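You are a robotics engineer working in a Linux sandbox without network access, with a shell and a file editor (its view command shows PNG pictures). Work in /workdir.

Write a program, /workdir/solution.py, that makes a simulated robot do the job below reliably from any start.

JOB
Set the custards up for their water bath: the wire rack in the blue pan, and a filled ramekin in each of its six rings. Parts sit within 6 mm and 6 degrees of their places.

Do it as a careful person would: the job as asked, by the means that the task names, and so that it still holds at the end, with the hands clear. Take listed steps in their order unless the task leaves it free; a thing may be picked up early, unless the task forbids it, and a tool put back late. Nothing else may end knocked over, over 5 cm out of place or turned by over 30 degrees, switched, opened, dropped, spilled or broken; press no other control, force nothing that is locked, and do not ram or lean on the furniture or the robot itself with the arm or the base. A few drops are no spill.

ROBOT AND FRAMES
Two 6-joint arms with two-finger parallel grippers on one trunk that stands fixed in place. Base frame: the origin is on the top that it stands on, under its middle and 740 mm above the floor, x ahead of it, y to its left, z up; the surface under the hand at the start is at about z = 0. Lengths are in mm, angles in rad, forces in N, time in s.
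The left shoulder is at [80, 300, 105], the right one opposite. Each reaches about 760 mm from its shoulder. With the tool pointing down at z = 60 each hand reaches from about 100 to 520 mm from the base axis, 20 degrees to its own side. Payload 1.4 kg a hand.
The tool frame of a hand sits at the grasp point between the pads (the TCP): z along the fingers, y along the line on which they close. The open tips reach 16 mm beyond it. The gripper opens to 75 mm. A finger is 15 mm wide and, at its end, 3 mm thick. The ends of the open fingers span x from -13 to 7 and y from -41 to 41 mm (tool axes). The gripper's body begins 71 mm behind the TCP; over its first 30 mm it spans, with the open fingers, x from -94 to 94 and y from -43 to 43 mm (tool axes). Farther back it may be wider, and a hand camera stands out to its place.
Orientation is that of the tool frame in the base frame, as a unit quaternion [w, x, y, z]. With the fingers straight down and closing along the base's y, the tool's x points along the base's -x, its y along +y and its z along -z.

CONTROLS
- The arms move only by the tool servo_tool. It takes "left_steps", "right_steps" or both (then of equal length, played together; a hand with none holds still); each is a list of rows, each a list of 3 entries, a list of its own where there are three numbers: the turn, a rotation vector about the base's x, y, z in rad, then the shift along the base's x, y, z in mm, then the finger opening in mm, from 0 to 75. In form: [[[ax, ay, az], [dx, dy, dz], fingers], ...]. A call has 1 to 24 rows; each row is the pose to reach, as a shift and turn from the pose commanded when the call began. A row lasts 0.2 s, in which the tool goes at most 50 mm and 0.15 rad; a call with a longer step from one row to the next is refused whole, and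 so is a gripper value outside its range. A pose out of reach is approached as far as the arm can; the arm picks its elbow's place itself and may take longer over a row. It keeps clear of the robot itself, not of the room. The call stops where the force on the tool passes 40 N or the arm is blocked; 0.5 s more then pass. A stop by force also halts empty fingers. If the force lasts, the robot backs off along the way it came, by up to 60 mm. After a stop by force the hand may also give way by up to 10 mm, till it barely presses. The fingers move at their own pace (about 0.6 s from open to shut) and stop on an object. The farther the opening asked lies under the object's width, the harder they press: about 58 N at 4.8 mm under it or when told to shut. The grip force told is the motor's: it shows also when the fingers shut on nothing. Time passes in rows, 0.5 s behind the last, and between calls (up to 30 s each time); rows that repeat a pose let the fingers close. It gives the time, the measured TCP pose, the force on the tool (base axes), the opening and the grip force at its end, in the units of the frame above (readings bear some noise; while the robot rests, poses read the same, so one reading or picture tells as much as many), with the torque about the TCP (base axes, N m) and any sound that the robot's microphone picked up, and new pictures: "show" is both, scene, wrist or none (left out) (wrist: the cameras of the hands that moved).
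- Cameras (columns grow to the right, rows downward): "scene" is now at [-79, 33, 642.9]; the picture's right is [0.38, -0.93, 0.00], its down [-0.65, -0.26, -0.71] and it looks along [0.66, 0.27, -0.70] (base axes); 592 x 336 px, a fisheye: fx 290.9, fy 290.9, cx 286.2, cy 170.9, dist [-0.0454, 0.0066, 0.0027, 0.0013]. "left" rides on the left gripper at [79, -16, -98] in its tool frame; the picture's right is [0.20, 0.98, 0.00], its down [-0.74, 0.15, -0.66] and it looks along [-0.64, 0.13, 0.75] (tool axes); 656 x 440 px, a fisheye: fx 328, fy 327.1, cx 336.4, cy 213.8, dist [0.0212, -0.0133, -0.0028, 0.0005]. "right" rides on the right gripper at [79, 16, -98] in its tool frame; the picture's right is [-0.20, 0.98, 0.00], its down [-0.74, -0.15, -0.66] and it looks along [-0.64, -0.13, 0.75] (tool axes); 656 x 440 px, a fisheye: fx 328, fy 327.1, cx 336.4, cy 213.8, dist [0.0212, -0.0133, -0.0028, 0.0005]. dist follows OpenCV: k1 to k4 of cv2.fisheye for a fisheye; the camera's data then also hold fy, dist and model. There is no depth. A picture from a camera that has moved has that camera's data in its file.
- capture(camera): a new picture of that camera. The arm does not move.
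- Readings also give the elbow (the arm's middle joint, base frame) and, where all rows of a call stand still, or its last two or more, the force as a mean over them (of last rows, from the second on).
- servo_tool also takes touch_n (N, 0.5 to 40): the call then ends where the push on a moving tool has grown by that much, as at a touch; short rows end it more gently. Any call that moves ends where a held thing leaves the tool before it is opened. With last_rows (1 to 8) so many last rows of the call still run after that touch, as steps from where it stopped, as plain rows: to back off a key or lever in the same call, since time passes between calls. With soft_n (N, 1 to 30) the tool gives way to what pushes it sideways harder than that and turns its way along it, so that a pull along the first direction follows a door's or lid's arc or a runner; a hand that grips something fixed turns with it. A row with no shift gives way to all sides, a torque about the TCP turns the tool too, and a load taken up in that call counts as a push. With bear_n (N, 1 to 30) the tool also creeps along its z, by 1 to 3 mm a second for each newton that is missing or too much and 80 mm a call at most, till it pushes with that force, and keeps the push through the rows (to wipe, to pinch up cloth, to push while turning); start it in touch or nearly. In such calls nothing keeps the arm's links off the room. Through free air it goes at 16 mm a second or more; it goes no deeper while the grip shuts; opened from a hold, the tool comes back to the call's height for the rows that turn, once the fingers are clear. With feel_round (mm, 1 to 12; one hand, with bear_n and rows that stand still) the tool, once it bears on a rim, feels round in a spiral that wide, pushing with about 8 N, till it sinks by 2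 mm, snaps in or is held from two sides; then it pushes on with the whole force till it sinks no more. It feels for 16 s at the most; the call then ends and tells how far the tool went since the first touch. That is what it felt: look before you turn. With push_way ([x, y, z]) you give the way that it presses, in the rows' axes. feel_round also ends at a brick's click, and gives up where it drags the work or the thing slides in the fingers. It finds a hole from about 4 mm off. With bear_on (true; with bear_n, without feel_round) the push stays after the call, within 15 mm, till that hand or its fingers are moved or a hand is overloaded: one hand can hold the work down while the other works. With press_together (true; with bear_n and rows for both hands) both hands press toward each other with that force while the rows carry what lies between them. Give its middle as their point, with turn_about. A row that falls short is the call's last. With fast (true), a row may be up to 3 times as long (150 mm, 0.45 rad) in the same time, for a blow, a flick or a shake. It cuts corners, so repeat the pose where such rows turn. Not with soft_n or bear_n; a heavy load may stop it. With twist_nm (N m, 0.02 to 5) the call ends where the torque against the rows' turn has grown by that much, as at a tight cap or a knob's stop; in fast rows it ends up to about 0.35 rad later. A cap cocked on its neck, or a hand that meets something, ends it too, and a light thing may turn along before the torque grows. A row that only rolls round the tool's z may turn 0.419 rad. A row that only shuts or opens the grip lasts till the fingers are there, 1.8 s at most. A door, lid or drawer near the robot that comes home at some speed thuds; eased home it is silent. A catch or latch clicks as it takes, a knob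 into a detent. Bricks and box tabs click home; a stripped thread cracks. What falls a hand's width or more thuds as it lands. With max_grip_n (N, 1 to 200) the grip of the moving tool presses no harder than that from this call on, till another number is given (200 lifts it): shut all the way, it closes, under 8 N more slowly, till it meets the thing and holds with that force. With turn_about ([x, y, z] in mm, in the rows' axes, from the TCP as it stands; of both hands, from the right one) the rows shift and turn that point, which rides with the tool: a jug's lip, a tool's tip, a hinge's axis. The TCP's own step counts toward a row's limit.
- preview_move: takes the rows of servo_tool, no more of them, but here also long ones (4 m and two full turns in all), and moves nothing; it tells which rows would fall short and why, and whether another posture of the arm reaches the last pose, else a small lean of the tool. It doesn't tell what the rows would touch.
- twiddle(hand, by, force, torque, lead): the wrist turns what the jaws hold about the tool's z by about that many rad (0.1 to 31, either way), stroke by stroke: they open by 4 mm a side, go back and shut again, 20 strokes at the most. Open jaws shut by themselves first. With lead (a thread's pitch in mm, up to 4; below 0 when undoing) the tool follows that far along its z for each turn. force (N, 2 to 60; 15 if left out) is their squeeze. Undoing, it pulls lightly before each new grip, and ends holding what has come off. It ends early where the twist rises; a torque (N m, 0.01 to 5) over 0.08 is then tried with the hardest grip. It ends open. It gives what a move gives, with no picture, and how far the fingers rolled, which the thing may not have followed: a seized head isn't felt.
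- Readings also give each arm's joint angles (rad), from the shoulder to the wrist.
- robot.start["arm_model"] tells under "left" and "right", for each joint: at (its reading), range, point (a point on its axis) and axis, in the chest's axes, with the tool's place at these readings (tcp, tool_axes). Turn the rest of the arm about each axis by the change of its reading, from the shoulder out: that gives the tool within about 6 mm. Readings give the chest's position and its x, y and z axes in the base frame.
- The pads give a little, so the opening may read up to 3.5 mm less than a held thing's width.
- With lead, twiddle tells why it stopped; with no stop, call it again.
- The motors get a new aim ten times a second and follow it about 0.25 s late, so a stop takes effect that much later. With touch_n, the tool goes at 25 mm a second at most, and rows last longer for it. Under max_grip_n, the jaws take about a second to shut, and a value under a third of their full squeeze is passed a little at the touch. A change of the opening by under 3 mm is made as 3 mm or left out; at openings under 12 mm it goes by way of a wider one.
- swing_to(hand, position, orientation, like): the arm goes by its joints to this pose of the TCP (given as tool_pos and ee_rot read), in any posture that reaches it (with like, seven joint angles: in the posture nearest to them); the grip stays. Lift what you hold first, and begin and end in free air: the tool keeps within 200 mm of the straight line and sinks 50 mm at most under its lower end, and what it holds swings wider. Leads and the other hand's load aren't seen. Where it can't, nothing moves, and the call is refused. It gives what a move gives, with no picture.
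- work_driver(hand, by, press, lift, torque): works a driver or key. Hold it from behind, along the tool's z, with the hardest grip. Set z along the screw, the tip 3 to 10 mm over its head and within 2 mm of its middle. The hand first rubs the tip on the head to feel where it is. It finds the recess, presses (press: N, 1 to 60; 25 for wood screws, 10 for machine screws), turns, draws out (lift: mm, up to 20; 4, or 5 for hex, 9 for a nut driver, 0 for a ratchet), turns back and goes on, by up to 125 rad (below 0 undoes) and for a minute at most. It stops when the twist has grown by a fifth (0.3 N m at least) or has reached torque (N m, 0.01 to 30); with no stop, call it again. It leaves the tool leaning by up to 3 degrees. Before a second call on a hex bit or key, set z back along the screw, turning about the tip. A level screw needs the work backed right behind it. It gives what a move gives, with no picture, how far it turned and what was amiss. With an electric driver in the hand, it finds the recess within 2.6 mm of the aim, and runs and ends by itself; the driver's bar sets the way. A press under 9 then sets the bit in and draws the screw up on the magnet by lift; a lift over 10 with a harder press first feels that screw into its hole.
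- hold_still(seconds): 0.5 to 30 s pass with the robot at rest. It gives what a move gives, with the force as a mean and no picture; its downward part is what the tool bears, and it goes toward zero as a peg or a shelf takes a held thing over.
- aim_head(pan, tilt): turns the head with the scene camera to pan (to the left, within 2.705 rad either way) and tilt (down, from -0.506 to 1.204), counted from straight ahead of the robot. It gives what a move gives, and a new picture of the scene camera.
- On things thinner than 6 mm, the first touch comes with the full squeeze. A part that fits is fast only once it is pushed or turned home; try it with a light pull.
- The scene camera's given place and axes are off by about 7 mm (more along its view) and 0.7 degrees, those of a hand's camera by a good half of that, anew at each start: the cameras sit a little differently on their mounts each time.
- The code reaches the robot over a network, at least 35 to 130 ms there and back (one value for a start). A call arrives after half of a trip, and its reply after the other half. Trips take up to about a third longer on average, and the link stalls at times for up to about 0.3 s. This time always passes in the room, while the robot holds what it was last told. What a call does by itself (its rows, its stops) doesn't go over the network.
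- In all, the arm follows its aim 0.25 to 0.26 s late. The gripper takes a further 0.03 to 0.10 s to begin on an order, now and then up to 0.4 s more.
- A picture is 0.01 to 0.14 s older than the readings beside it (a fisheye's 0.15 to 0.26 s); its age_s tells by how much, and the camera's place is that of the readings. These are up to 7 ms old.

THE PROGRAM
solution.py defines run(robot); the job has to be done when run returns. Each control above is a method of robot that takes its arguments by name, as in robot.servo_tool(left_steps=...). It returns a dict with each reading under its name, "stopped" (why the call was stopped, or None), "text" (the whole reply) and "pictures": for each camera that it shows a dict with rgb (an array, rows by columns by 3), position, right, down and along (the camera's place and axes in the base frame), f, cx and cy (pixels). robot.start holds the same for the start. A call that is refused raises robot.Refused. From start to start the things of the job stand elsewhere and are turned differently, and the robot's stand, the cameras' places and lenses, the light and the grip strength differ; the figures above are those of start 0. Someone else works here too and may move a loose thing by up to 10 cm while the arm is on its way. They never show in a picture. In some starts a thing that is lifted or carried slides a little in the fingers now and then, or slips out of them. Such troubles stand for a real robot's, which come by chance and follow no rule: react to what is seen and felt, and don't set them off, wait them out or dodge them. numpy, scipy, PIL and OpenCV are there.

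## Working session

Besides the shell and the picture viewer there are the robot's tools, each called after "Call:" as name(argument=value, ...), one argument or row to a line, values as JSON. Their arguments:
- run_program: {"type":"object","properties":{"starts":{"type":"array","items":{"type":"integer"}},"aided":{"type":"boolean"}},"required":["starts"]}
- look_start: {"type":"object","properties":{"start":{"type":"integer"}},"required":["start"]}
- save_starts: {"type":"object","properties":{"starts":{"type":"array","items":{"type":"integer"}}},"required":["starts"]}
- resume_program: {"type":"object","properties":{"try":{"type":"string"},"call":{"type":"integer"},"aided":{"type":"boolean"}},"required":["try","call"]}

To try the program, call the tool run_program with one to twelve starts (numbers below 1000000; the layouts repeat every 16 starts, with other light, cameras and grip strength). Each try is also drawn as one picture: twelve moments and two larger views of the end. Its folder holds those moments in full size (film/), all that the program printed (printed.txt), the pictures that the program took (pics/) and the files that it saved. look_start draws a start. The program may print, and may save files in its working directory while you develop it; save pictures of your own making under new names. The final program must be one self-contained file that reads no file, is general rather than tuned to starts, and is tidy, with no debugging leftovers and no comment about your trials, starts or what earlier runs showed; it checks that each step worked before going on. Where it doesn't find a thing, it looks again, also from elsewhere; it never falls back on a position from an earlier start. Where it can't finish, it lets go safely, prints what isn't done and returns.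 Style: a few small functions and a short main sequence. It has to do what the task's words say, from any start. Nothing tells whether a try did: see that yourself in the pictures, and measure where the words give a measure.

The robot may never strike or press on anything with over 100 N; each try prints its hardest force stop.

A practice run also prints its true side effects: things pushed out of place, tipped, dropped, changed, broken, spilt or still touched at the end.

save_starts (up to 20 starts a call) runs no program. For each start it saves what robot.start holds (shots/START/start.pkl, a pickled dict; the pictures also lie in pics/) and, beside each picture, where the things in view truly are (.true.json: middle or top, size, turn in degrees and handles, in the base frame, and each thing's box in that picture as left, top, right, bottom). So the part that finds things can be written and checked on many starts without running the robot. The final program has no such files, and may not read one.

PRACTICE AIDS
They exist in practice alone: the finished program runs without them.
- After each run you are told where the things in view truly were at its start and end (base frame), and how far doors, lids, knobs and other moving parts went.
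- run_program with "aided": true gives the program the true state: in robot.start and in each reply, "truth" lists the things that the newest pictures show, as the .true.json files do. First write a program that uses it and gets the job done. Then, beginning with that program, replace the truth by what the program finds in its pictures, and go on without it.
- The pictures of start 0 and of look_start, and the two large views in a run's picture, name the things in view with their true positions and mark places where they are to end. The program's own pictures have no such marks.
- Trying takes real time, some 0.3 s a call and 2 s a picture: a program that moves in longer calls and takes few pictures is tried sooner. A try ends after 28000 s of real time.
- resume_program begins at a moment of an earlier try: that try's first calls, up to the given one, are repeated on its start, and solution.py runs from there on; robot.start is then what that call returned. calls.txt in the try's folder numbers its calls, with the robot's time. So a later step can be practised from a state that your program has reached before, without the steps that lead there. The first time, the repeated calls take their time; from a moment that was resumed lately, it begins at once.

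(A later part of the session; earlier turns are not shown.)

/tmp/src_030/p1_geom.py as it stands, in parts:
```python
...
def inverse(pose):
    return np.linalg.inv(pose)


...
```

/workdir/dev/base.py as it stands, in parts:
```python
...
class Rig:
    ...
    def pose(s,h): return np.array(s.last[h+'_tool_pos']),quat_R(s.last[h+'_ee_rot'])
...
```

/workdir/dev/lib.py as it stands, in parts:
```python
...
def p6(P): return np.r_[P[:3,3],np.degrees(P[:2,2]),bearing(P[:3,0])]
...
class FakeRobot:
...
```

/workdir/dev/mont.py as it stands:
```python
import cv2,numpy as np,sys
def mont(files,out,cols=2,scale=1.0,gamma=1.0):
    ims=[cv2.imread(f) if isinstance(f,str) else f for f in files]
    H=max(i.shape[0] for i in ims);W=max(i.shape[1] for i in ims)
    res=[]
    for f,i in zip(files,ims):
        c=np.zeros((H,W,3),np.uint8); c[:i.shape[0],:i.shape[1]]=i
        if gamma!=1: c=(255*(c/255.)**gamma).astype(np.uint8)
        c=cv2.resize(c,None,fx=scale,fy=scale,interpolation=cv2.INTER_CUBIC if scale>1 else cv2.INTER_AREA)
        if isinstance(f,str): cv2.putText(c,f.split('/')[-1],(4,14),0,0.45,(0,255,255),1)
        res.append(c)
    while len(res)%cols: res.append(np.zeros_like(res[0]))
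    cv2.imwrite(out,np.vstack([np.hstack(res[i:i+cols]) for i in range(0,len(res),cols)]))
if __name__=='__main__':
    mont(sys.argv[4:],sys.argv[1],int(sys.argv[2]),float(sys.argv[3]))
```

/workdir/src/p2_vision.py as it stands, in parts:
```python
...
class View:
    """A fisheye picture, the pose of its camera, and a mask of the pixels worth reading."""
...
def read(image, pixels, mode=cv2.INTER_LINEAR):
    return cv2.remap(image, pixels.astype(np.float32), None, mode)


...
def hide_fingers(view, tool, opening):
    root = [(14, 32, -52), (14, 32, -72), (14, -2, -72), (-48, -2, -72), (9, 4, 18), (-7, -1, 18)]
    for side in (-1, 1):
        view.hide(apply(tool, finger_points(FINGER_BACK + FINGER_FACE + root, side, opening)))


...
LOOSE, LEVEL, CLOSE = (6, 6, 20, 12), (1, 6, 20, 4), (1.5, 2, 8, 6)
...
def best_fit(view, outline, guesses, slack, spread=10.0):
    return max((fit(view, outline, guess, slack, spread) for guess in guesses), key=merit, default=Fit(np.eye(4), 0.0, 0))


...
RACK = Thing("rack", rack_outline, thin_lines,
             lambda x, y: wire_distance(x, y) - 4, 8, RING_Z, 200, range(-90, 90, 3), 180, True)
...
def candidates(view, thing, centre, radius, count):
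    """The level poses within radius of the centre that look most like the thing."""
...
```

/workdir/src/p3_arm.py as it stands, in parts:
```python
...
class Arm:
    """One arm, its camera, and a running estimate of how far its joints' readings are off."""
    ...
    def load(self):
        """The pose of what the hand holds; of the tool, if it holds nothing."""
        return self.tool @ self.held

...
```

View /workdir/runs/032_start1007/film.png

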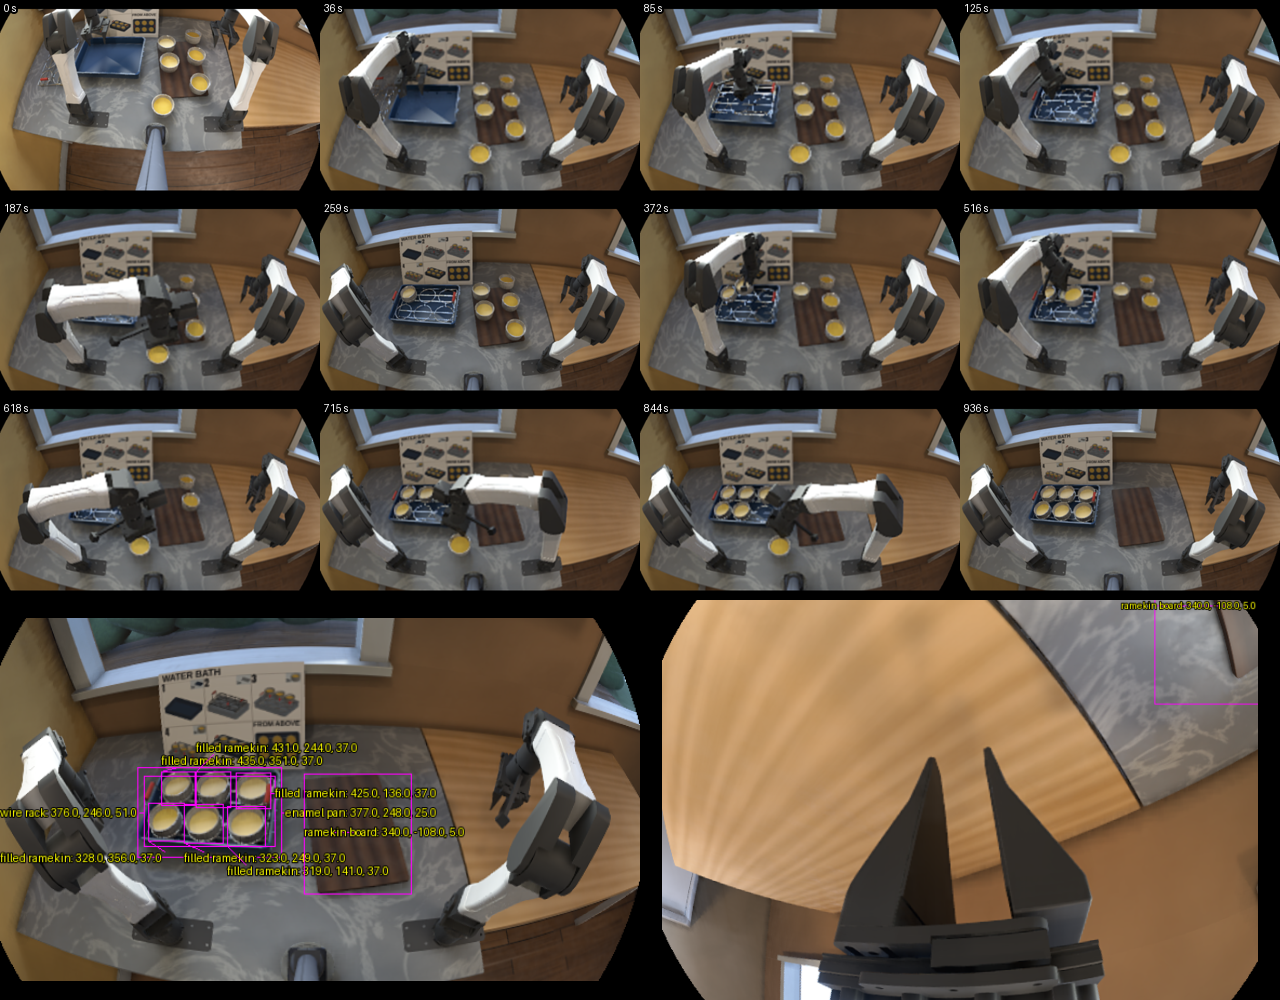

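View /workdir/runs/032_start1004/film.png

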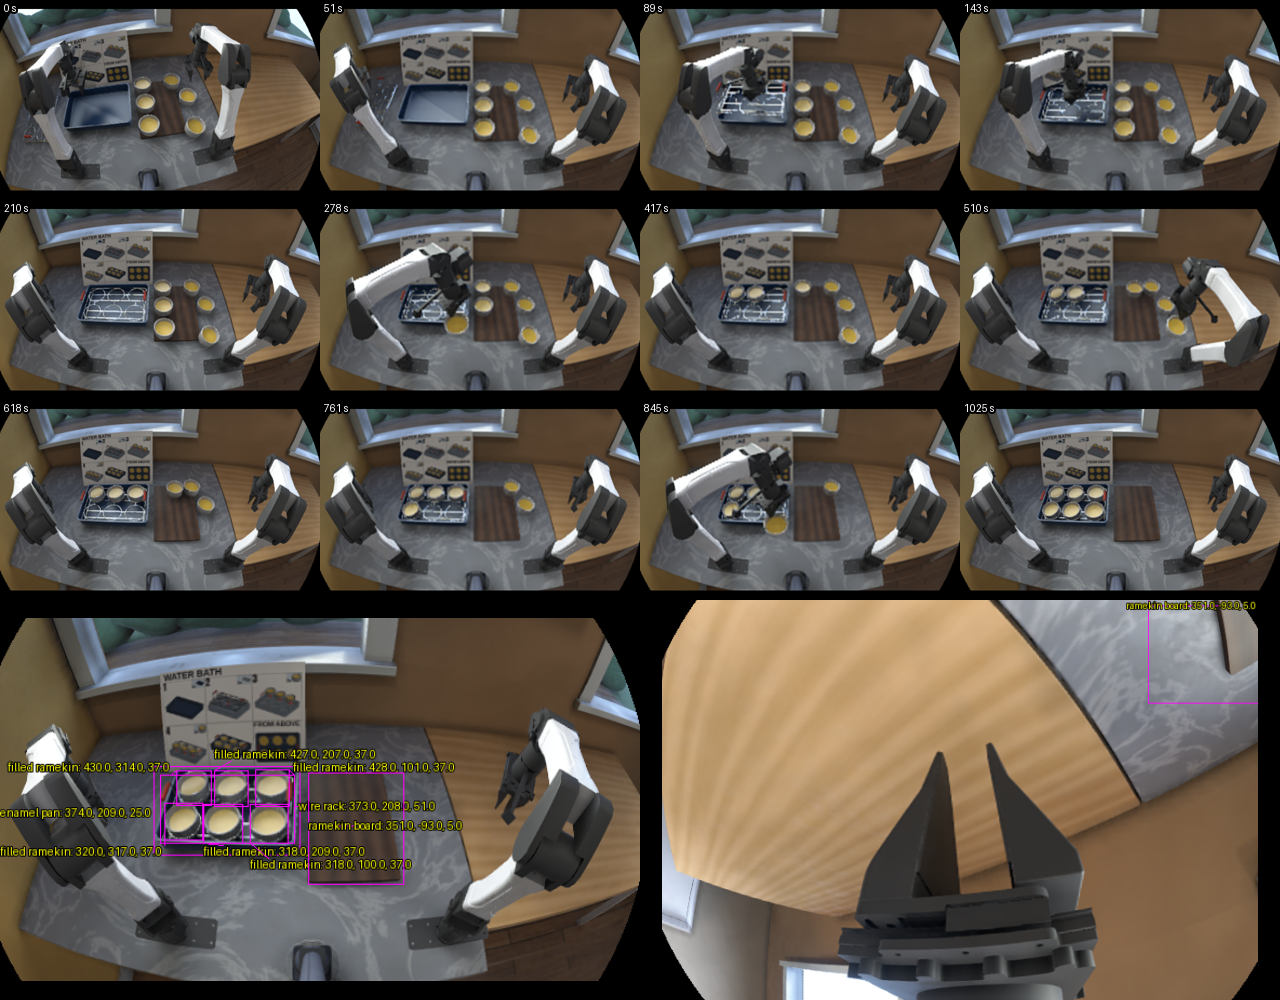

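Call:
run_program(
  starts=[1012,1013,1014,1015,2016,3025,4034,5043,6052,7061,8070,9079],
)

```text
start 1012: the program ran to its end; ended at 827 s after 563 calls; force stops 0; side effects: none; picture: runs/033_start1012/film.png
truly, at the start (base frame, mm): enamel pan middle [389.0, 224.0, 25.0], turned -90.0 degrees; wire rack middle [344.0, 558.0, 47.0], turned 5.0 degrees; filled ramekin middle [181.0, -256.0, 24.0], turned 100.0 degrees; filled ramekin middle [385.0, -153.0, 34.0], turned -1.0 degrees; filled ramekin middle [539.0, -187.0, 30.0], turned 67.0 degrees; filled ramekin middle [126.0, 8.0, 24.0], turned 7.0 degrees; filled ramekin middle [337.0, -42.0, 34.0], turned 4.0 degrees; filled ramekin middle [494.0, -64.0, 34.0], turned 174.0 degrees; ramekin board middle [339.0, -102.0, 5.0], turned -88.0 degrees; bath leaflet middle [627.0, 212.0, 133.0], turned -91.0 degrees
truly, at the end (base frame, mm): enamel pan middle [389.0, 224.0, 25.0], turned -90.0 degrees; wire rack middle [390.0, 223.0, 51.0], turned -91.0 degrees; filled ramekin middle [337.0, 331.0, 37.0], turned -177.0 degrees; filled ramekin middle [444.0, 114.0, 37.0], turned 144.0 degrees; filled ramekin middle [335.0, 116.0, 37.0], turned 179.0 degrees; filled ramekin middle [446.0, 332.0, 37.0], turned 165.0 degrees; filled ramekin middle [445.0, 223.0, 37.0], turned 74.0 degrees; filled ramekin middle [337.0, 224.0, 37.0], turned -63.0 degrees; ramekin board middle [339.0, -102.0, 5.0], turned -88.0 degrees
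The rack and all six ramekins are set.

start 1013: the program ran to its end; ended at 917 s after 599 calls; force stops 0; side effects: none; picture: runs/033_start1013/film.png
truly, at the start (base frame, mm): enamel pan middle [391.0, 242.0, 25.0], turned -89.0 degrees; wire rack middle [344.0, 550.0, 47.0], turned 1.0 degrees; filled ramekin middle [191.0, -228.0, 30.0], turned -33.0 degrees; filled ramekin middle [354.0, -242.0, 30.0], turned -84.0 degrees; filled ramekin middle [542.0, -225.0, 31.0], turned 31.0 degrees; filled ramekin middle [233.0, -8.0, 34.0], turned -95.0 degrees; filled ramekin middle [371.0, -46.0, 34.0], turned 0.0 degrees; filled ramekin middle [490.0, -50.0, 34.0], turned 23.0 degrees; ramekin board middle [369.0, -105.0, 5.0], turned -92.0 degrees; bath leaflet middle [628.0, 245.0, 133.0], turned -91.0 degrees
truly, at the end (base frame, mm): enamel pan middle [391.0, 242.0, 25.0], turned -89.0 degrees; wire rack middle [389.0, 242.0, 51.0], turned -89.0 degrees; filled ramekin middle [445.0, 134.0, 37.0], turned 16.0 degrees; filled ramekin middle [336.0, 241.0, 37.0], turned 9.0 degrees; filled ramekin middle [336.0, 133.0, 37.0], turned 136.0 degrees; filled ramekin middle [442.0, 350.0, 37.0], turned -26.0 degrees; filled ramekin middle [443.0, 242.0, 37.0], turned 65.0 degrees; filled ramekin middle [334.0, 349.0, 37.0], turned -136.0 degrees; ramekin board middle [369.0, -105.0, 5.0], turned -92.0 degrees
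The rack and all six ramekins are set.

start 1014: the program ran to its end; ended at 2453 s after 1169 calls; force stops 0; side effects: none; picture: runs/033_start1014/film.png
truly, at the start (base frame, mm): enamel pan middle [391.0, 218.0, 25.0], turned -90.0 degrees; wire rack middle [346.0, 577.0, 47.0], turned -5.0 degrees; filled ramekin middle [249.0, -154.0, 34.0], turned -90.0 degrees; filled ramekin middle [368.0, -154.0, 34.0], turned -67.0 degrees; filled ramekin middle [496.0, -234.0, 29.0], turned 12.0 degrees; filled ramekin middle [173.0, 19.0, 29.0], turned -34.0 degrees; filled ramekin middle [368.0, -36.0, 34.0], turned 2.0 degrees; filled ramekin middle [487.0, -36.0, 34.0], turned 25.0 degrees; bath leaflet middle [623.0, 230.0, 133.0], turned -90.0 degrees; ramekin board middle [368.0, -95.0, 5.0], turned -90.0 degrees
truly, at the end (base frame, mm): enamel pan middle [391.0, 218.0, 25.0], turned -90.0 degrees; wire rack middle [392.0, 218.0, 51.0], turned -89.0 degrees; filled ramekin middle [446.0, 111.0, 37.0], turned 50.0 degrees; filled ramekin middle [336.0, 326.0, 37.0], turned 55.0 degrees; filled ramekin middle [336.0, 217.0, 37.0], turned 103.0 degrees; filled ramekin middle [445.0, 325.0, 37.0], turned 98.0 degrees; filled ramekin middle [446.0, 219.0, 37.0], turned 81.0 degrees; filled ramekin middle [496.0, -149.0, 50.0], turned 123.0 degrees; ramekin board middle [368.0, -95.0, 5.0], turned -90.0 degrees
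Setback: stopped in row 15 (right hand): the held thing left the tool; the commanded pose is now the measured one
Setback: a ramekin is not where it was seen
Setback: a ramekin is not where it was seen
Setback: a ramekin is not where it was seen
Setback: a ramekin is not where it was seen
Setback: a ramekin is not where it was seen
Setback: a ramekin is not where it was seen
Setback: a ramekin is not where it was seen
Setback: a ramekin is not where it was seen
Setback: a ramekin is not where it was seen
Setback: a ramekin is not where it was seen
Setback: a ramekin is not where it was seen
Setback: a ramekin is not where it was seen
Setback: a ramekin is not where it was seen
Setback: a ramekin is not where it was seen
Setback: a ramekin is not where it was seen
Setback: a ramekin is not where it was seen
Setback: cannot find another ramekin
Setback: a ramekin is not where it was seen
Setback: a ramekin is not where it was seen
Setback: a ramekin is not where it was seen
Setback: a ramekin is not where it was seen
Setback: cannot find another ramekin
Setback: a ramekin is not where it was seen
Setback: a ramekin is not where it was seen
Not done: no ramekin sits in rings [6].

start 1015: the program ran to its end; ended at 880 s after 587 calls; force stops 0; side effects: none; picture: runs/033_start1015/film.png
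truly, at the start (base frame, mm): enamel pan middle [329.0, 200.0, 25.0], turned -87.0 degrees; wire rack middle [328.0, 522.0, 47.0], turned 3.0 degrees; filled ramekin middle [210.0, -229.0, 34.0], turned 158.0 degrees; filled ramekin middle [343.0, -223.0, 34.0], turned 165.0 degrees; filled ramekin middle [465.0, -261.0, 34.0], turned -111.0 degrees; filled ramekin middle [227.0, -79.0, 34.0], turned -28.0 degrees; filled ramekin middle [345.0, -93.0, 34.0], turned -5.0 degrees; filled ramekin middle [463.0, -107.0, 34.0], turned 18.0 degrees; ramekin board middle [338.0, -152.0, 5.0], turned -97.0 degrees; bath leaflet middle [573.0, 180.0, 133.0], turned -90.0 degrees
truly, at the end (base frame, mm): enamel pan middle [329.0, 200.0, 25.0], turned -87.0 degrees; wire rack middle [329.0, 201.0, 51.0], turned -87.0 degrees; filled ramekin middle [389.0, 95.0, 37.0], turned -139.0 degrees; filled ramekin middle [275.0, 198.0, 37.0], turned -101.0 degrees; filled ramekin middle [282.0, 90.0, 37.0], turned -11.0 degrees; filled ramekin middle [378.0, 312.0, 37.0], turned 43.0 degrees; filled ramekin middle [382.0, 202.0, 37.0], turned 79.0 degrees; filled ramekin middle [270.0, 307.0, 37.0], turned -156.0 degrees; ramekin board middle [338.0, -152.0, 5.0], turned -97.0 degrees; bath leaflet middle [573.0, 180.0, 133.0], turned -90.0 degrees
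The rack and all six ramekins are set.

start 2016: the program ran to its end; ended at 893 s after 603 calls; force stops 0; side effects: none; picture: runs/033_start2016/film.png
truly, at the start (base frame, mm): enamel pan middle [395.0, 216.0, 25.0], turned -91.0 degrees; wire rack middle [358.0, 568.0, 47.0], turned -3.0 degrees; filled ramekin middle [194.0, -211.0, 31.0], turned -54.0 degrees; filled ramekin middle [355.0, -171.0, 34.0], turned -76.0 degrees; filled ramekin middle [472.0, -189.0, 34.0], turned -53.0 degrees; filled ramekin middle [174.0, 28.0, 24.0], turned -96.0 degrees; filled ramekin middle [373.0, -53.0, 34.0], turned -7.0 degrees; filled ramekin middle [491.0, -72.0, 34.0], turned 16.0 degrees; ramekin board middle [364.0, -112.0, 5.0], turned -99.0 degrees; bath leaflet middle [623.0, 230.0, 133.0], turned -90.0 degrees
truly, at the end (base frame, mm): enamel pan middle [395.0, 216.0, 25.0], turned -91.0 degrees; wire rack middle [396.0, 217.0, 51.0], turned -90.0 degrees; filled ramekin middle [450.0, 109.0, 37.0], turned 66.0 degrees; filled ramekin middle [344.0, 325.0, 37.0], turned 112.0 degrees; filled ramekin middle [341.0, 109.0, 37.0], turned 44.0 degrees; filled ramekin middle [452.0, 324.0, 37.0], turned -23.0 degrees; filled ramekin middle [450.0, 217.0, 37.0], turned 136.0 degrees; filled ramekin middle [341.0, 217.0, 37.0], turned 118.0 degrees; ramekin board middle [364.0, -112.0, 5.0], turned -99.0 degrees
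The rack and all six ramekins are set.

start 3025: the program ran to its end; ended at 871 s after 590 calls; force stops 0; side effects: none; picture: runs/033_start3025/film.png
truly, at the start (base frame, mm): enamel pan middle [376.0, 221.0, 25.0], turned -89.0 degrees; wire rack middle [354.0, 580.0, 47.0], turned -5.0 degrees; filled ramekin middle [211.0, -231.0, 24.0], turned -176.0 degrees; filled ramekin middle [345.0, -165.0, 34.0], turned -75.0 degrees; filled ramekin middle [537.0, -241.0, 29.0], turned 157.0 degrees; filled ramekin middle [178.0, 101.0, 24.0], turned 7.0 degrees; filled ramekin middle [361.0, -47.0, 34.0], turned -6.0 degrees; filled ramekin middle [479.0, -64.0, 34.0], turned 17.0 degrees; ramekin board middle [353.0, -106.0, 5.0], turned -98.0 degrees; bath leaflet middle [623.0, 230.0, 133.0], turned -90.0 degrees
truly, at the end (base frame, mm): enamel pan middle [376.0, 221.0, 25.0], turned -89.0 degrees; wire rack middle [376.0, 221.0, 51.0], turned -90.0 degrees; filled ramekin middle [433.0, 115.0, 37.0], turned -51.0 degrees; filled ramekin middle [322.0, 328.0, 37.0], turned 113.0 degrees; filled ramekin middle [322.0, 112.0, 37.0], turned -69.0 degrees; filled ramekin middle [429.0, 330.0, 37.0], turned 73.0 degrees; filled ramekin middle [429.0, 221.0, 37.0], turned 59.0 degrees; filled ramekin middle [321.0, 219.0, 37.0], turned 99.0 degrees; ramekin board middle [353.0, -106.0, 5.0], turned -98.0 degrees
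The rack and all six ramekins are set.

start 4034: the program ran to its end; ended at 809 s after 549 calls; force stops 0; side effects: none; picture: runs/033_start4034/film.png
truly, at the start (base frame, mm): enamel pan middle [369.0, 240.0, 25.0], turned -88.0 degrees; wire rack middle [353.0, 549.0, 47.0], turned 0.0 degrees; filled ramekin middle [165.0, -206.0, 30.0], turned 12.0 degrees; filled ramekin middle [326.0, -152.0, 34.0], turned -75.0 degrees; filled ramekin middle [468.0, -247.0, 30.0], turned 55.0 degrees; filled ramekin middle [188.0, 108.0, 24.0], turned -96.0 degrees; filled ramekin middle [344.0, -35.0, 34.0], turned -6.0 degrees; filled ramekin middle [528.0, -106.0, 30.0], turned -141.0 degrees; bath leaflet middle [630.0, 223.0, 133.0], turned -89.0 degrees; ramekin board middle [335.0, -93.0, 5.0], turned -98.0 degrees
truly, at the end (base frame, mm): enamel pan middle [352.0, 215.0, 25.0], turned -89.0 degrees; wire rack middle [352.0, 217.0, 51.0], turned -89.0 degrees; filled ramekin middle [408.0, 109.0, 37.0], turned 47.0 degrees; filled ramekin middle [297.0, 323.0, 37.0], turned 82.0 degrees; filled ramekin middle [301.0, 107.0, 37.0], turned 164.0 degrees; filled ramekin middle [404.0, 325.0, 37.0], turned -28.0 degrees; filled ramekin middle [406.0, 217.0, 37.0], turned 60.0 degrees; filled ramekin middle [298.0, 215.0, 37.0], turned -18.0 degrees; ramekin board middle [335.0, -93.0, 5.0], turned -98.0 degrees
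The rack and all six ramekins are set.

start 5043: the program ran to its end; ended at 541 s after 324 calls; force stops 0; side effects: none; picture: runs/033_start5043/film.png
truly, at the start (base frame, mm): enamel pan middle [370.0, 217.0, 25.0], turned -89.0 degrees; wire rack middle [341.0, 539.0, 47.0], turned 5.0 degrees; filled ramekin middle [227.0, -235.0, 30.0], turned -98.0 degrees; filled ramekin middle [338.0, -238.0, 30.0], turned 91.0 degrees; filled ramekin middle [509.0, -221.0, 34.0], turned 65.0 degrees; filled ramekin middle [242.0, -38.0, 34.0], turned -25.0 degrees; filled ramekin middle [360.0, -47.0, 34.0], turned -2.0 degrees; filled ramekin middle [479.0, -55.0, 34.0], turned 21.0 degrees; ramekin board middle [356.0, -106.0, 5.0], turned -94.0 degrees; bath leaflet middle [623.0, 230.0, 133.0], turned -90.0 degrees
truly, at the end (base frame, mm): enamel pan middle [370.0, 217.0, 25.0], turned -89.0 degrees; wire rack middle [317.0, 371.0, 92.0], turned -84.0 degrees; filled ramekin middle [227.0, -235.0, 30.0], turned -98.0 degrees; filled ramekin middle [338.0, -238.0, 30.0], turned 91.0 degrees; filled ramekin middle [509.0, -221.0, 34.0], turned 65.0 degrees; filled ramekin middle [242.0, -38.0, 34.0], turned -25.0 degrees; filled ramekin middle [360.0, -47.0, 34.0], turned -2.0 degrees; filled ramekin middle [479.0, -55.0, 34.0], turned 21.0 degrees; ramekin board middle [356.0, -106.0, 5.0], turned -94.0 degrees
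Setback: stopped in row 11 (left hand): the held thing left the tool; the commanded pose is now the measured one
Setback: cannot find the rack
Setback: cannot find the rack
Setback: cannot find the rack
Setback: cannot find the rack
Setback: cannot find the rack
Setback: cannot find the rack
Setback: cannot find the rack
Setback: cannot find the rack
Setback: cannot find the rack
Setback: cannot find the rack
Setback: cannot find the rack
Not done: the rack is not in the pan, and no ramekin is set.

start 6052: the program ran to its end; ended at 870 s after 550 calls; force stops 0; side effects: none; picture: runs/033_start6052/film.png
truly, at the start (base frame, mm): enamel pan middle [389.0, 224.0, 25.0], turned -90.0 degrees; wire rack middle [344.0, 558.0, 47.0], turned 5.0 degrees; filled ramekin middle [181.0, -256.0, 24.0], turned 100.0 degrees; filled ramekin middle [385.0, -153.0, 34.0], turned -1.0 degrees; filled ramekin middle [539.0, -187.0, 30.0], turned 67.0 degrees; filled ramekin middle [126.0, 8.0, 24.0], turned 7.0 degrees; filled ramekin middle [337.0, -42.0, 34.0], turned 4.0 degrees; filled ramekin middle [494.0, -64.0, 34.0], turned 174.0 degrees; ramekin board middle [339.0, -102.0, 5.0], turned -88.0 degrees; bath leaflet middle [627.0, 212.0, 133.0], turned -91.0 degrees
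truly, at the end (base frame, mm): enamel pan middle [389.0, 224.0, 25.0], turned -90.0 degrees; wire rack middle [390.0, 223.0, 51.0], turned -90.0 degrees; filled ramekin middle [337.0, 224.0, 37.0], turned -161.0 degrees; filled ramekin middle [445.0, 115.0, 37.0], turned 153.0 degrees; filled ramekin middle [335.0, 115.0, 37.0], turned 174.0 degrees; filled ramekin middle [445.0, 330.0, 37.0], turned 164.0 degrees; filled ramekin middle [446.0, 224.0, 37.0], turned 74.0 degrees; filled ramekin middle [337.0, 332.0, 37.0], turned -6.0 degrees; ramekin board middle [339.0, -102.0, 5.0], turned -88.0 degrees
The rack and all six ramekins are set.

start 7061: the program ran to its end; ended at 885 s after 597 calls; force stops 0; side effects: none; picture: runs/033_start7061/film.png
truly, at the start (base frame, mm): enamel pan middle [391.0, 242.0, 25.0], turned -89.0 degrees; wire rack middle [344.0, 550.0, 47.0], turned 1.0 degrees; filled ramekin middle [191.0, -228.0, 30.0], turned -33.0 degrees; filled ramekin middle [354.0, -242.0, 30.0], turned -84.0 degrees; filled ramekin middle [542.0, -225.0, 31.0], turned 31.0 degrees; filled ramekin middle [233.0, -8.0, 34.0], turned -95.0 degrees; filled ramekin middle [371.0, -46.0, 34.0], turned 0.0 degrees; filled ramekin middle [490.0, -50.0, 34.0], turned 23.0 degrees; ramekin board middle [369.0, -105.0, 5.0], turned -92.0 degrees; bath leaflet middle [628.0, 245.0, 133.0], turned -91.0 degrees
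truly, at the end (base frame, mm): enamel pan middle [391.0, 242.0, 25.0], turned -89.0 degrees; wire rack middle [392.0, 244.0, 51.0], turned -89.0 degrees; filled ramekin middle [450.0, 136.0, 37.0], turned 90.0 degrees; filled ramekin middle [336.0, 242.0, 37.0], turned 8.0 degrees; filled ramekin middle [339.0, 135.0, 37.0], turned 137.0 degrees; filled ramekin middle [445.0, 353.0, 37.0], turned -26.0 degrees; filled ramekin middle [445.0, 243.0, 37.0], turned 70.0 degrees; filled ramekin middle [336.0, 351.0, 37.0], turned -152.0 degrees; ramekin board middle [369.0, -105.0, 5.0], turned -92.0 degrees
The rack and all six ramekins are set.

start 8070: the program ran to its end; ended at 841 s after 571 calls; force stops 0; side effects: none; picture: runs/033_start8070/film.png
truly, at the start (base frame, mm): enamel pan middle [391.0, 218.0, 25.0], turned -90.0 degrees; wire rack middle [346.0, 577.0, 47.0], turned -5.0 degrees; filled ramekin middle [249.0, -154.0, 34.0], turned -90.0 degrees; filled ramekin middle [368.0, -154.0, 34.0], turned -67.0 degrees; filled ramekin middle [496.0, -234.0, 29.0], turned 12.0 degrees; filled ramekin middle [173.0, 19.0, 29.0], turned -34.0 degrees; filled ramekin middle [368.0, -36.0, 34.0], turned 2.0 degrees; filled ramekin middle [487.0, -36.0, 34.0], turned 25.0 degrees; bath leaflet middle [623.0, 230.0, 133.0], turned -90.0 degrees; ramekin board middle [368.0, -95.0, 5.0], turned -90.0 degrees
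truly, at the end (base frame, mm): enamel pan middle [391.0, 218.0, 25.0], turned -90.0 degrees; wire rack middle [391.0, 217.0, 51.0], turned -90.0 degrees; filled ramekin middle [447.0, 109.0, 37.0], turned 67.0 degrees; filled ramekin middle [338.0, 216.0, 37.0], turned 20.0 degrees; filled ramekin middle [339.0, 109.0, 37.0], turned 112.0 degrees; filled ramekin middle [444.0, 326.0, 37.0], turned 100.0 degrees; filled ramekin middle [446.0, 218.0, 37.0], turned 84.0 degrees; filled ramekin middle [335.0, 325.0, 37.0], turned -155.0 degrees; ramekin board middle [368.0, -95.0, 5.0], turned -90.0 degrees
The rack and all six ramekins are set.

start 9079: the program ran to its end; ended at 881 s after 594 calls; force stops 0; side effects: none; picture: runs/033_start9079/film.png
truly, at the start (base frame, mm): enamel pan middle [329.0, 200.0, 25.0], turned -87.0 degrees; wire rack middle [328.0, 522.0, 47.0], turned 3.0 degrees; filled ramekin middle [210.0, -229.0, 34.0], turned 158.0 degrees; filled ramekin middle [343.0, -223.0, 34.0], turned 165.0 degrees; filled ramekin middle [465.0, -261.0, 34.0], turned -111.0 degrees; filled ramekin middle [227.0, -79.0, 34.0], turned -28.0 degrees; filled ramekin middle [345.0, -93.0, 34.0], turned -5.0 degrees; filled ramekin middle [463.0, -107.0, 34.0], turned 18.0 degrees; ramekin board middle [338.0, -152.0, 5.0], turned -97.0 degrees; bath leaflet middle [573.0, 180.0, 133.0], turned -90.0 degrees
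truly, at the end (base frame, mm): enamel pan middle [329.0, 200.0, 25.0], turned -87.0 degrees; wire rack middle [329.0, 199.0, 51.0], turned -87.0 degrees; filled ramekin middle [388.0, 94.0, 37.0], turned -141.0 degrees; filled ramekin middle [275.0, 195.0, 37.0], turned -79.0 degrees; filled ramekin middle [281.0, 89.0, 37.0], turned -9.0 degrees; filled ramekin middle [378.0, 310.0, 37.0], turned 42.0 degrees; filled ramekin middle [382.0, 200.0, 37.0], turned 81.0 degrees; filled ramekin middle [270.0, 304.0, 37.0], turned -160.0 degrees; ramekin board middle [338.0, -152.0, 5.0], turned -97.0 degrees; bath leaflet middle [573.0, 180.0, 133.0], turned -90.0 degrees
Setback: cannot see the ramekin
The rack and all six ramekins are set.
```

View /workdir/runs/033_start1014/film.png

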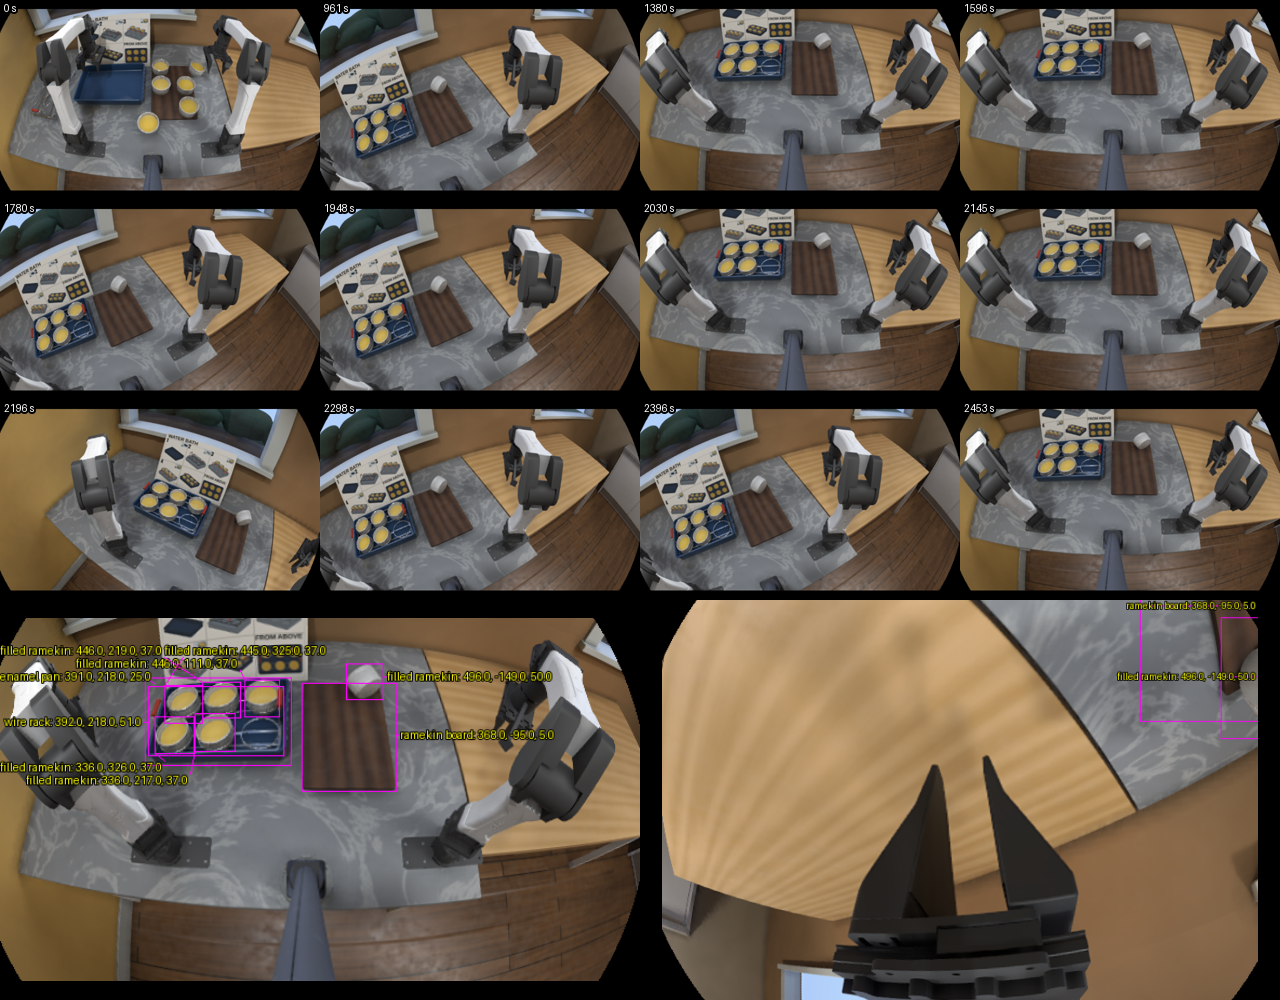

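View /workdir/runs/033_start5043/film.png

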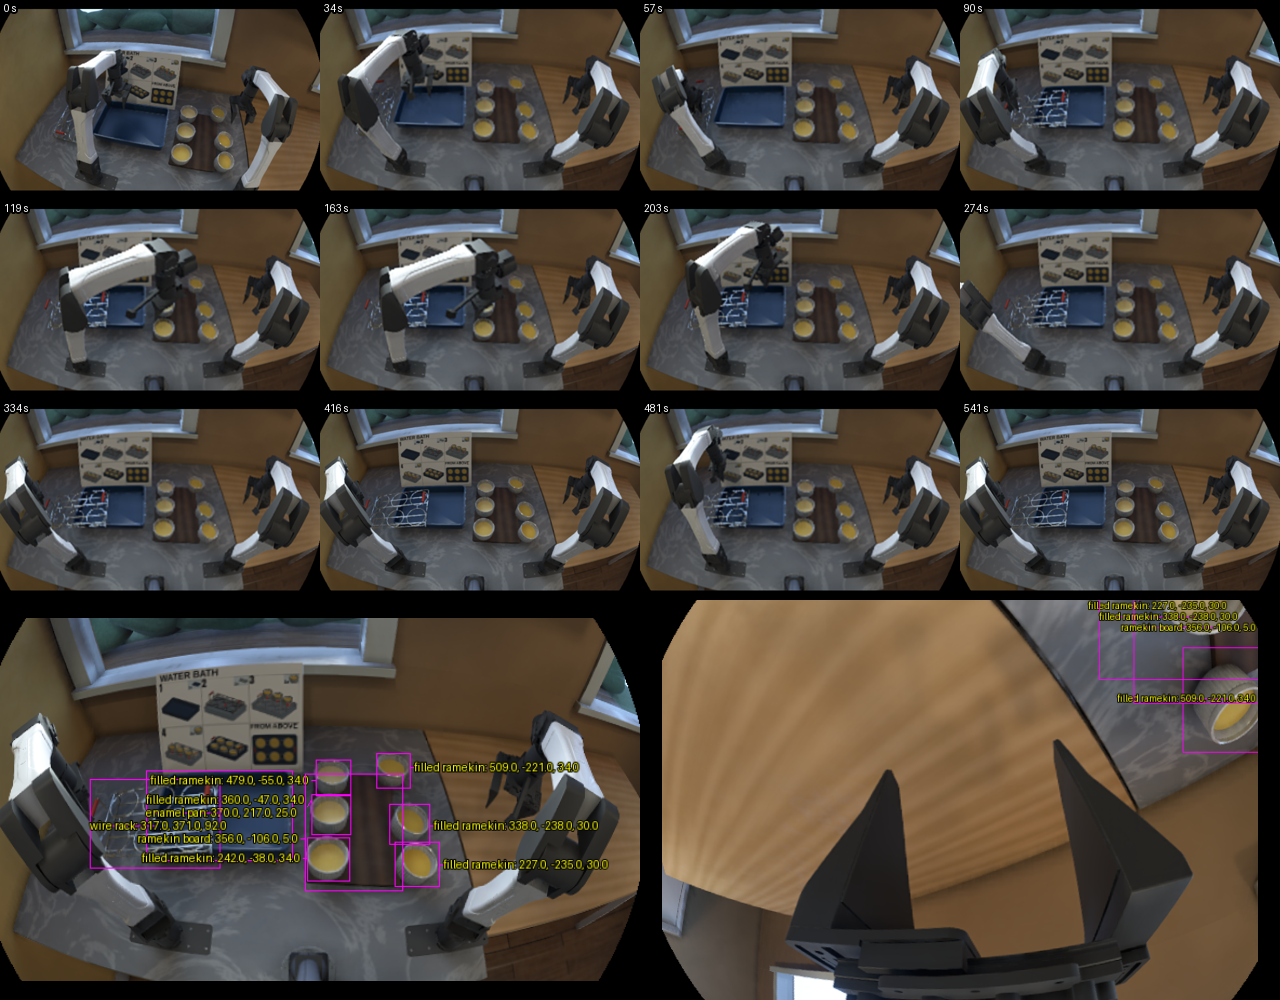

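```bash
cd /workdir; cat dev/resume.py dev/onlyrack.py dev/lib.py dev/v.py; ls runs/033_start5043/pics | head -50; sed -n 40,75p runs/033_start5043/calls.txt
```

```text
_Spy_getattr = _Spy.__getattr__
def run(robot):
    spy = _Spy(robot)
    if "arm_model" not in robot.start or "left" not in robot.start.get("pictures", {}):
        start = dict(_pk.load(open('/workdir/shots/2/start.pkl', 'rb')))
        r = robot.servo_tool(left_steps=[[[0, 0, 0], [0, 0, 60 * k / 6], 60] for k in (1, 2, 3, 4, 5, 6, 6)])
        r = robot.hold_still(seconds=1)
        start.update({k: v for k, v in r.items() if k != "pictures"})
        start["pictures"] = {s: robot.capture(camera=s)["pictures"][s] for s in ("left", "right")}
        spy.start = start
    _run(spy)

def fill_ring(job, ring): pass
import sys,pickle,json,glob
sys.path.insert(0,'/workdir/dev')
for f in sorted(glob.glob('/workdir/src/p*.py')): exec(compile(open(f).read(),f,'exec'))
from mont import mont
np.set_printoptions(suppress=True,linewidth=200,precision=2)
def read_pose(st,h):
    q=st[h+'_ee_rot']; P=shift(st[h+'_tool_pos']); P[:3,:3]=Rotation.from_quat([*q[1:],q[0]]).as_matrix(); return P
def overlay(view,items,sc=1,mask=True):
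    im=(255*(view.rgb[:,:,::-1]/255)**.75).astype(np.uint8)
    if mask: im[view.clear==0]//=2
    im=cv2.resize(im,None,fx=sc,fy=sc,interpolation=cv2.INTER_CUBIC)
    for outline,pose,*col in items:
        for p in outline(apply(inverse(pose),view.eye)):
            for u in (view.pixels(apply(pose,p.points))+.5)*sc-.5: cv2.circle(im,(int(round(u[0])),int(round(u[1]))),1,col[0] if col else (0,255,0) if p.probe is not custard_probe else (255,0,0),-1)
    return im
def truth0(s):
    th={}
    for c in ['scene','left','right']:
        for t in json.load(open(f'/workdir/shots/{s}/pics/000_{c}.true.json'))['things']: th[(t['name'],tuple(t['centre']))]=t
    return list(th.values())

def note(*a): print(*[round(float(x),2) if isinstance(x,(float,np.floating)) else x for x in a])
def snap(*a): pass
def p6(P): return np.r_[P[:3,3],np.degrees(P[:2,2]),bearing(P[:3,0])]
def load_view(run,i):
    tag,rgb,pose,focal,centre,lens,clear,poses=pickle.load(open(f'/workdir/runs/{run}/v{i:03d}.pkl','rb'))
    v=View(dict(rgb=cv2.imdecode(rgb,1),f=focal[0],fy=focal[1],cx=centre[0],cy=centre[1],dist=lens[:4][::-1]),pose); v.clear=cv2.imdecode(clear,0); return v,poses
import os
def tag_of(run,i): return pickle.load(open(f'/workdir/runs/{run}/v{i:03d}.pkl','rb'))[0]
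def n_views(run): return len(glob.glob(f'/workdir/runs/{run}/v*.pkl'))
def load_truth(run,i):
    t=pickle.load(open(f'/workdir/runs/{run}/t{i:03d}.pkl','rb'))
    things=t['truth']
    if isinstance(things,dict): things=things.get('things',things)
    return things,t
def true_pose(t):
    c=np.array(t['centre'],float)
    dz={'enamel pan':-25,'wire rack':-47.3,'filled ramekin':24.5}[t['name']]
    return level_pose(c+UP*dz,t['yaw'])
class FakeRobot:
    def __init__(self,s): self.start=pickle.load(open(f'/workdir/shots/{s%16}/start.pkl','rb'))
def arm_at(run,i,side):
    s=int(run.split('start')[1]); arm=Arm(FakeRobot(s),side); th,t=load_truth(run,i)
    tool,held,mount,width,joints,errors=t['arms'][side]
    arm.held,arm.mount,arm.errors=held,mount,errors; arm.reading=dict(arm.reading)
    j=np.zeros(7); j[JOINTS]=np.radians(joints); arm.reading[side+'_joint angles']=j; arm.reading[side+'_grip_width']=width
    return arm
import sys; sys.path.insert(0,'/workdir/dev')
from mont import *
run,cols,scale=sys.argv[1],int(sys.argv[2]),float(sys.argv[3])
mont([cv2.imread(f'/workdir/runs/{run}/v{int(i):03d}.jpg') for i in sys.argv[4:]],'/workdir/pics/a.png',cols,scale)
000_left.json
000_left.png
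000_right.json
000_right.png
000_scene.json
000_scene.png
007_scene.json
007_scene.png
010_left.json
010_left.png
014_left.json
014_left.png
018_left.json
018_left.png
022_left.json
022_left.png
026_left.json
026_left.png
029_left.json
029_left.png
035_left.json
035_left.png
040_left.json
040_left.png
043_left.json
043_left.png
052_left.json
052_left.png
058_left.json
058_left.png
064_scene.json
064_scene.png
067_left.json
067_left.png
071_left.json
071_left.png
075_left.json
075_left.png
078_left.json
078_left.png
082_left.json
082_left.png
086_left.json
086_left.png
089_left.json
089_left.png
093_left.json
093_left.png
096_scene.json
096_scene.png
40 63.8 s servo_tool
41 64.8 s hold_still
42 64.9 s capture
43 66.5 s servo_tool
44 69.3 s servo_tool
45 72.1 s servo_tool
46 73.1 s hold_still
47 73.2 s capture
48 76.0 s servo_tool
49 77.7 s servo_tool
50 82.5 s servo_tool
51 83.5 s aim_head
52 86.0 s servo_tool
53 87.1 s hold_still
54 87.1 s capture
55 90.1 s servo_tool
56 91.2 s hold_still
57 91.2 s capture
58 94.3 s servo_tool
59 95.3 s hold_still
60 95.4 s capture
61 98.6 s servo_tool
62 99.7 s hold_still
63 99.7 s capture
64 103.9 s servo_tool
65 104.9 s hold_still
66 105.0 s capture
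67 109.5 s servo_tool
68 110.6 s hold_still
69 110.6 s capture
70 114.2 s servo_tool
71 115.2 s hold_still
72 115.3 s capture
73 118.7 s servo_tool
74 119.7 s hold_still
75 119.8 s capture
```

```bash
cd /workdir; cat runs/033_start5043/pics/067_left.json; python3 - <<'E'
import sys; sys.path.insert(0,'/workdir/dev')
from mont import *
mont([cv2.imread(f'/workdir/runs/033_start5043/pics/{i}.png') for i in ('058_left','064_scene','067_left','071_left','075_left','078_left')],'/workdir/pics/a.png',3,0.7)
E
```

```text
{"position": [249.8, 457.7, 261.0], "right": [-0.7781, 0.6281, -0.0059], "down": [0.3894, 0.4897, 0.7801], "along": [0.4929, 0.6047, -0.6256], "f": 328.0, "cx": 336.4, "cy": 213.8, "fy": 327.1, "dist": [0.0212, -0.0133, -0.0028, 0.0005], "model": "fisheye", "age_s": 0.225}
```

View /workdir/pics/a.png

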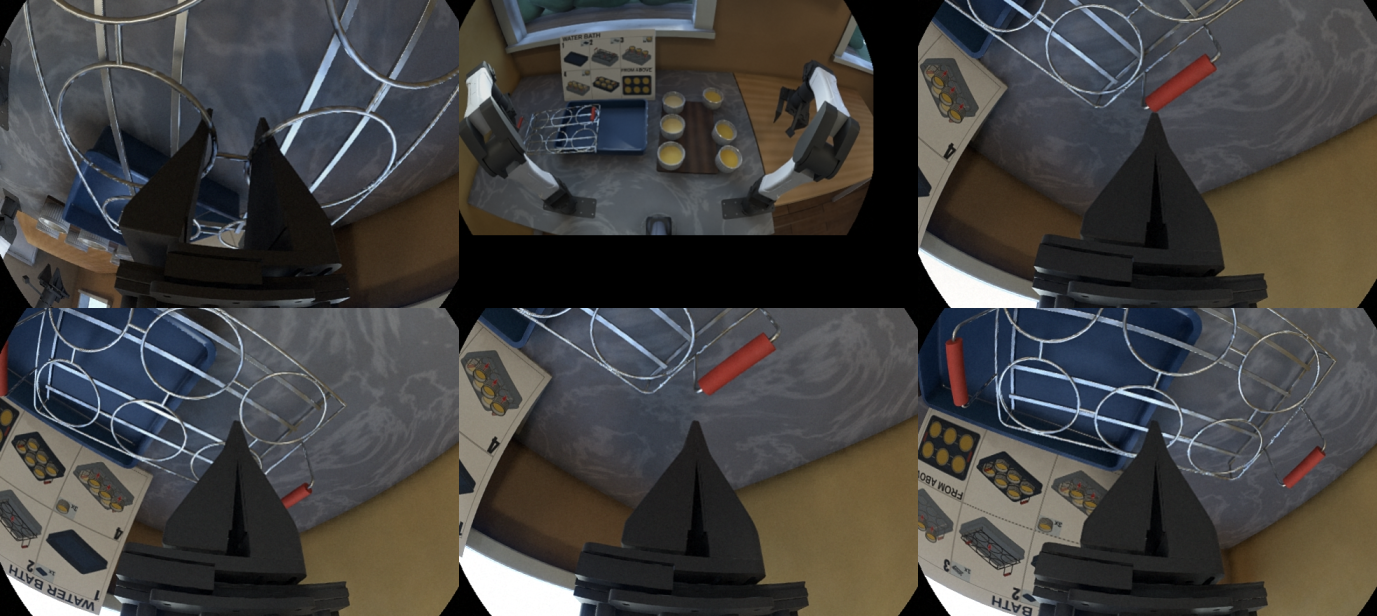

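```bash
cd /workdir; cat > /tmp/s.py <<'E'
exec(open('/workdir/dev/lib.py').read())
import time
arm=Arm(FakeRobot(3),'left')
for n,spot in (('067',(341,539)),('071',(386,557)),('075',(217,676)),('078',(478,335)),('082',(426,100)),('086',(426,100))):
    j=json.load(open(f'runs/033_start5043/pics/{n}_left.json')); j['rgb']=cv2.imread(f'runs/033_start5043/pics/{n}_left.png')[:,:,::-1].copy()
    v=View(j); hide_fingers(v,v.pose@inverse(arm.mount),0)
    for z in (0,22,45):
        t=time.time()
        f=best_fit(v,rack_outline,candidates(v,RACK,np.r_[spot,z],200,5),LOOSE)
        print(n,z,round(f.match,2),int(f.count),p6(f.pose),round(time.time()-t,1))
E
OMP_NUM_THREADS=1 python3 /tmp/s.py
```

```text
067 0 0.54 79 [236.15 450.25   1.05   1.39  -2.94   4.59] 0.9
067 22 0.94 163 [307.23 385.09  39.21  -2.36  -2.17 -85.98] 0.8
067 45 0.94 162 [307.21 385.02  39.42  -2.25  -2.16 -85.94] 0.9
071 0 0.36 163 [392.76 377.06   2.5    0.92   1.23 -87.34] 1.0
071 22 0.36 143 [300.9  378.74  18.48  -3.14  -1.9  -85.64] 1.0
071 45 0.95 361 [314.82 378.88  51.    -3.02  -1.42 -85.88] 1.0
075 0 0.29 49 [233.29 503.33  -6.49   0.19  -5.91   9.55] 1.0
075 22 0.53 47 [214.08 462.71  23.53  -5.49  -1.55   2.86] 1.0
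075 45 0.34 84 [293.96 494.51  55.91   3.55  -3.99 -84.65] 1.0
078 0 0.46 97 [519.92 507.57  -1.81   0.41  -2.52   6.21] 1.0
078 22 0.46 111 [273.55 319.8   37.79  -5.61  -6.16   5.01] 1.0
078 45 0.91 391 [319.31 375.27  50.74  -3.65  -0.44 -85.88] 1.0
082 0 0.0 0 [0. 0. 0. 0. 0. 0.] 0.7
082 22 0.0 0 [0. 0. 0. 0. 0. 0.] 0.7
082 45 0.0 0 [0. 0. 0. 0. 0. 0.] 0.7
086 0 0.38 118 [413.65 241.62   0.28   0.01   1.09  85.98] 0.9
086 22 0.39 174 [603.71  18.22  25.28   1.11   0.68 -25.44] 0.9
086 45 0.57 99 [329.25 268.71  52.89   1.59   0.84 -86.22] 0.9
```

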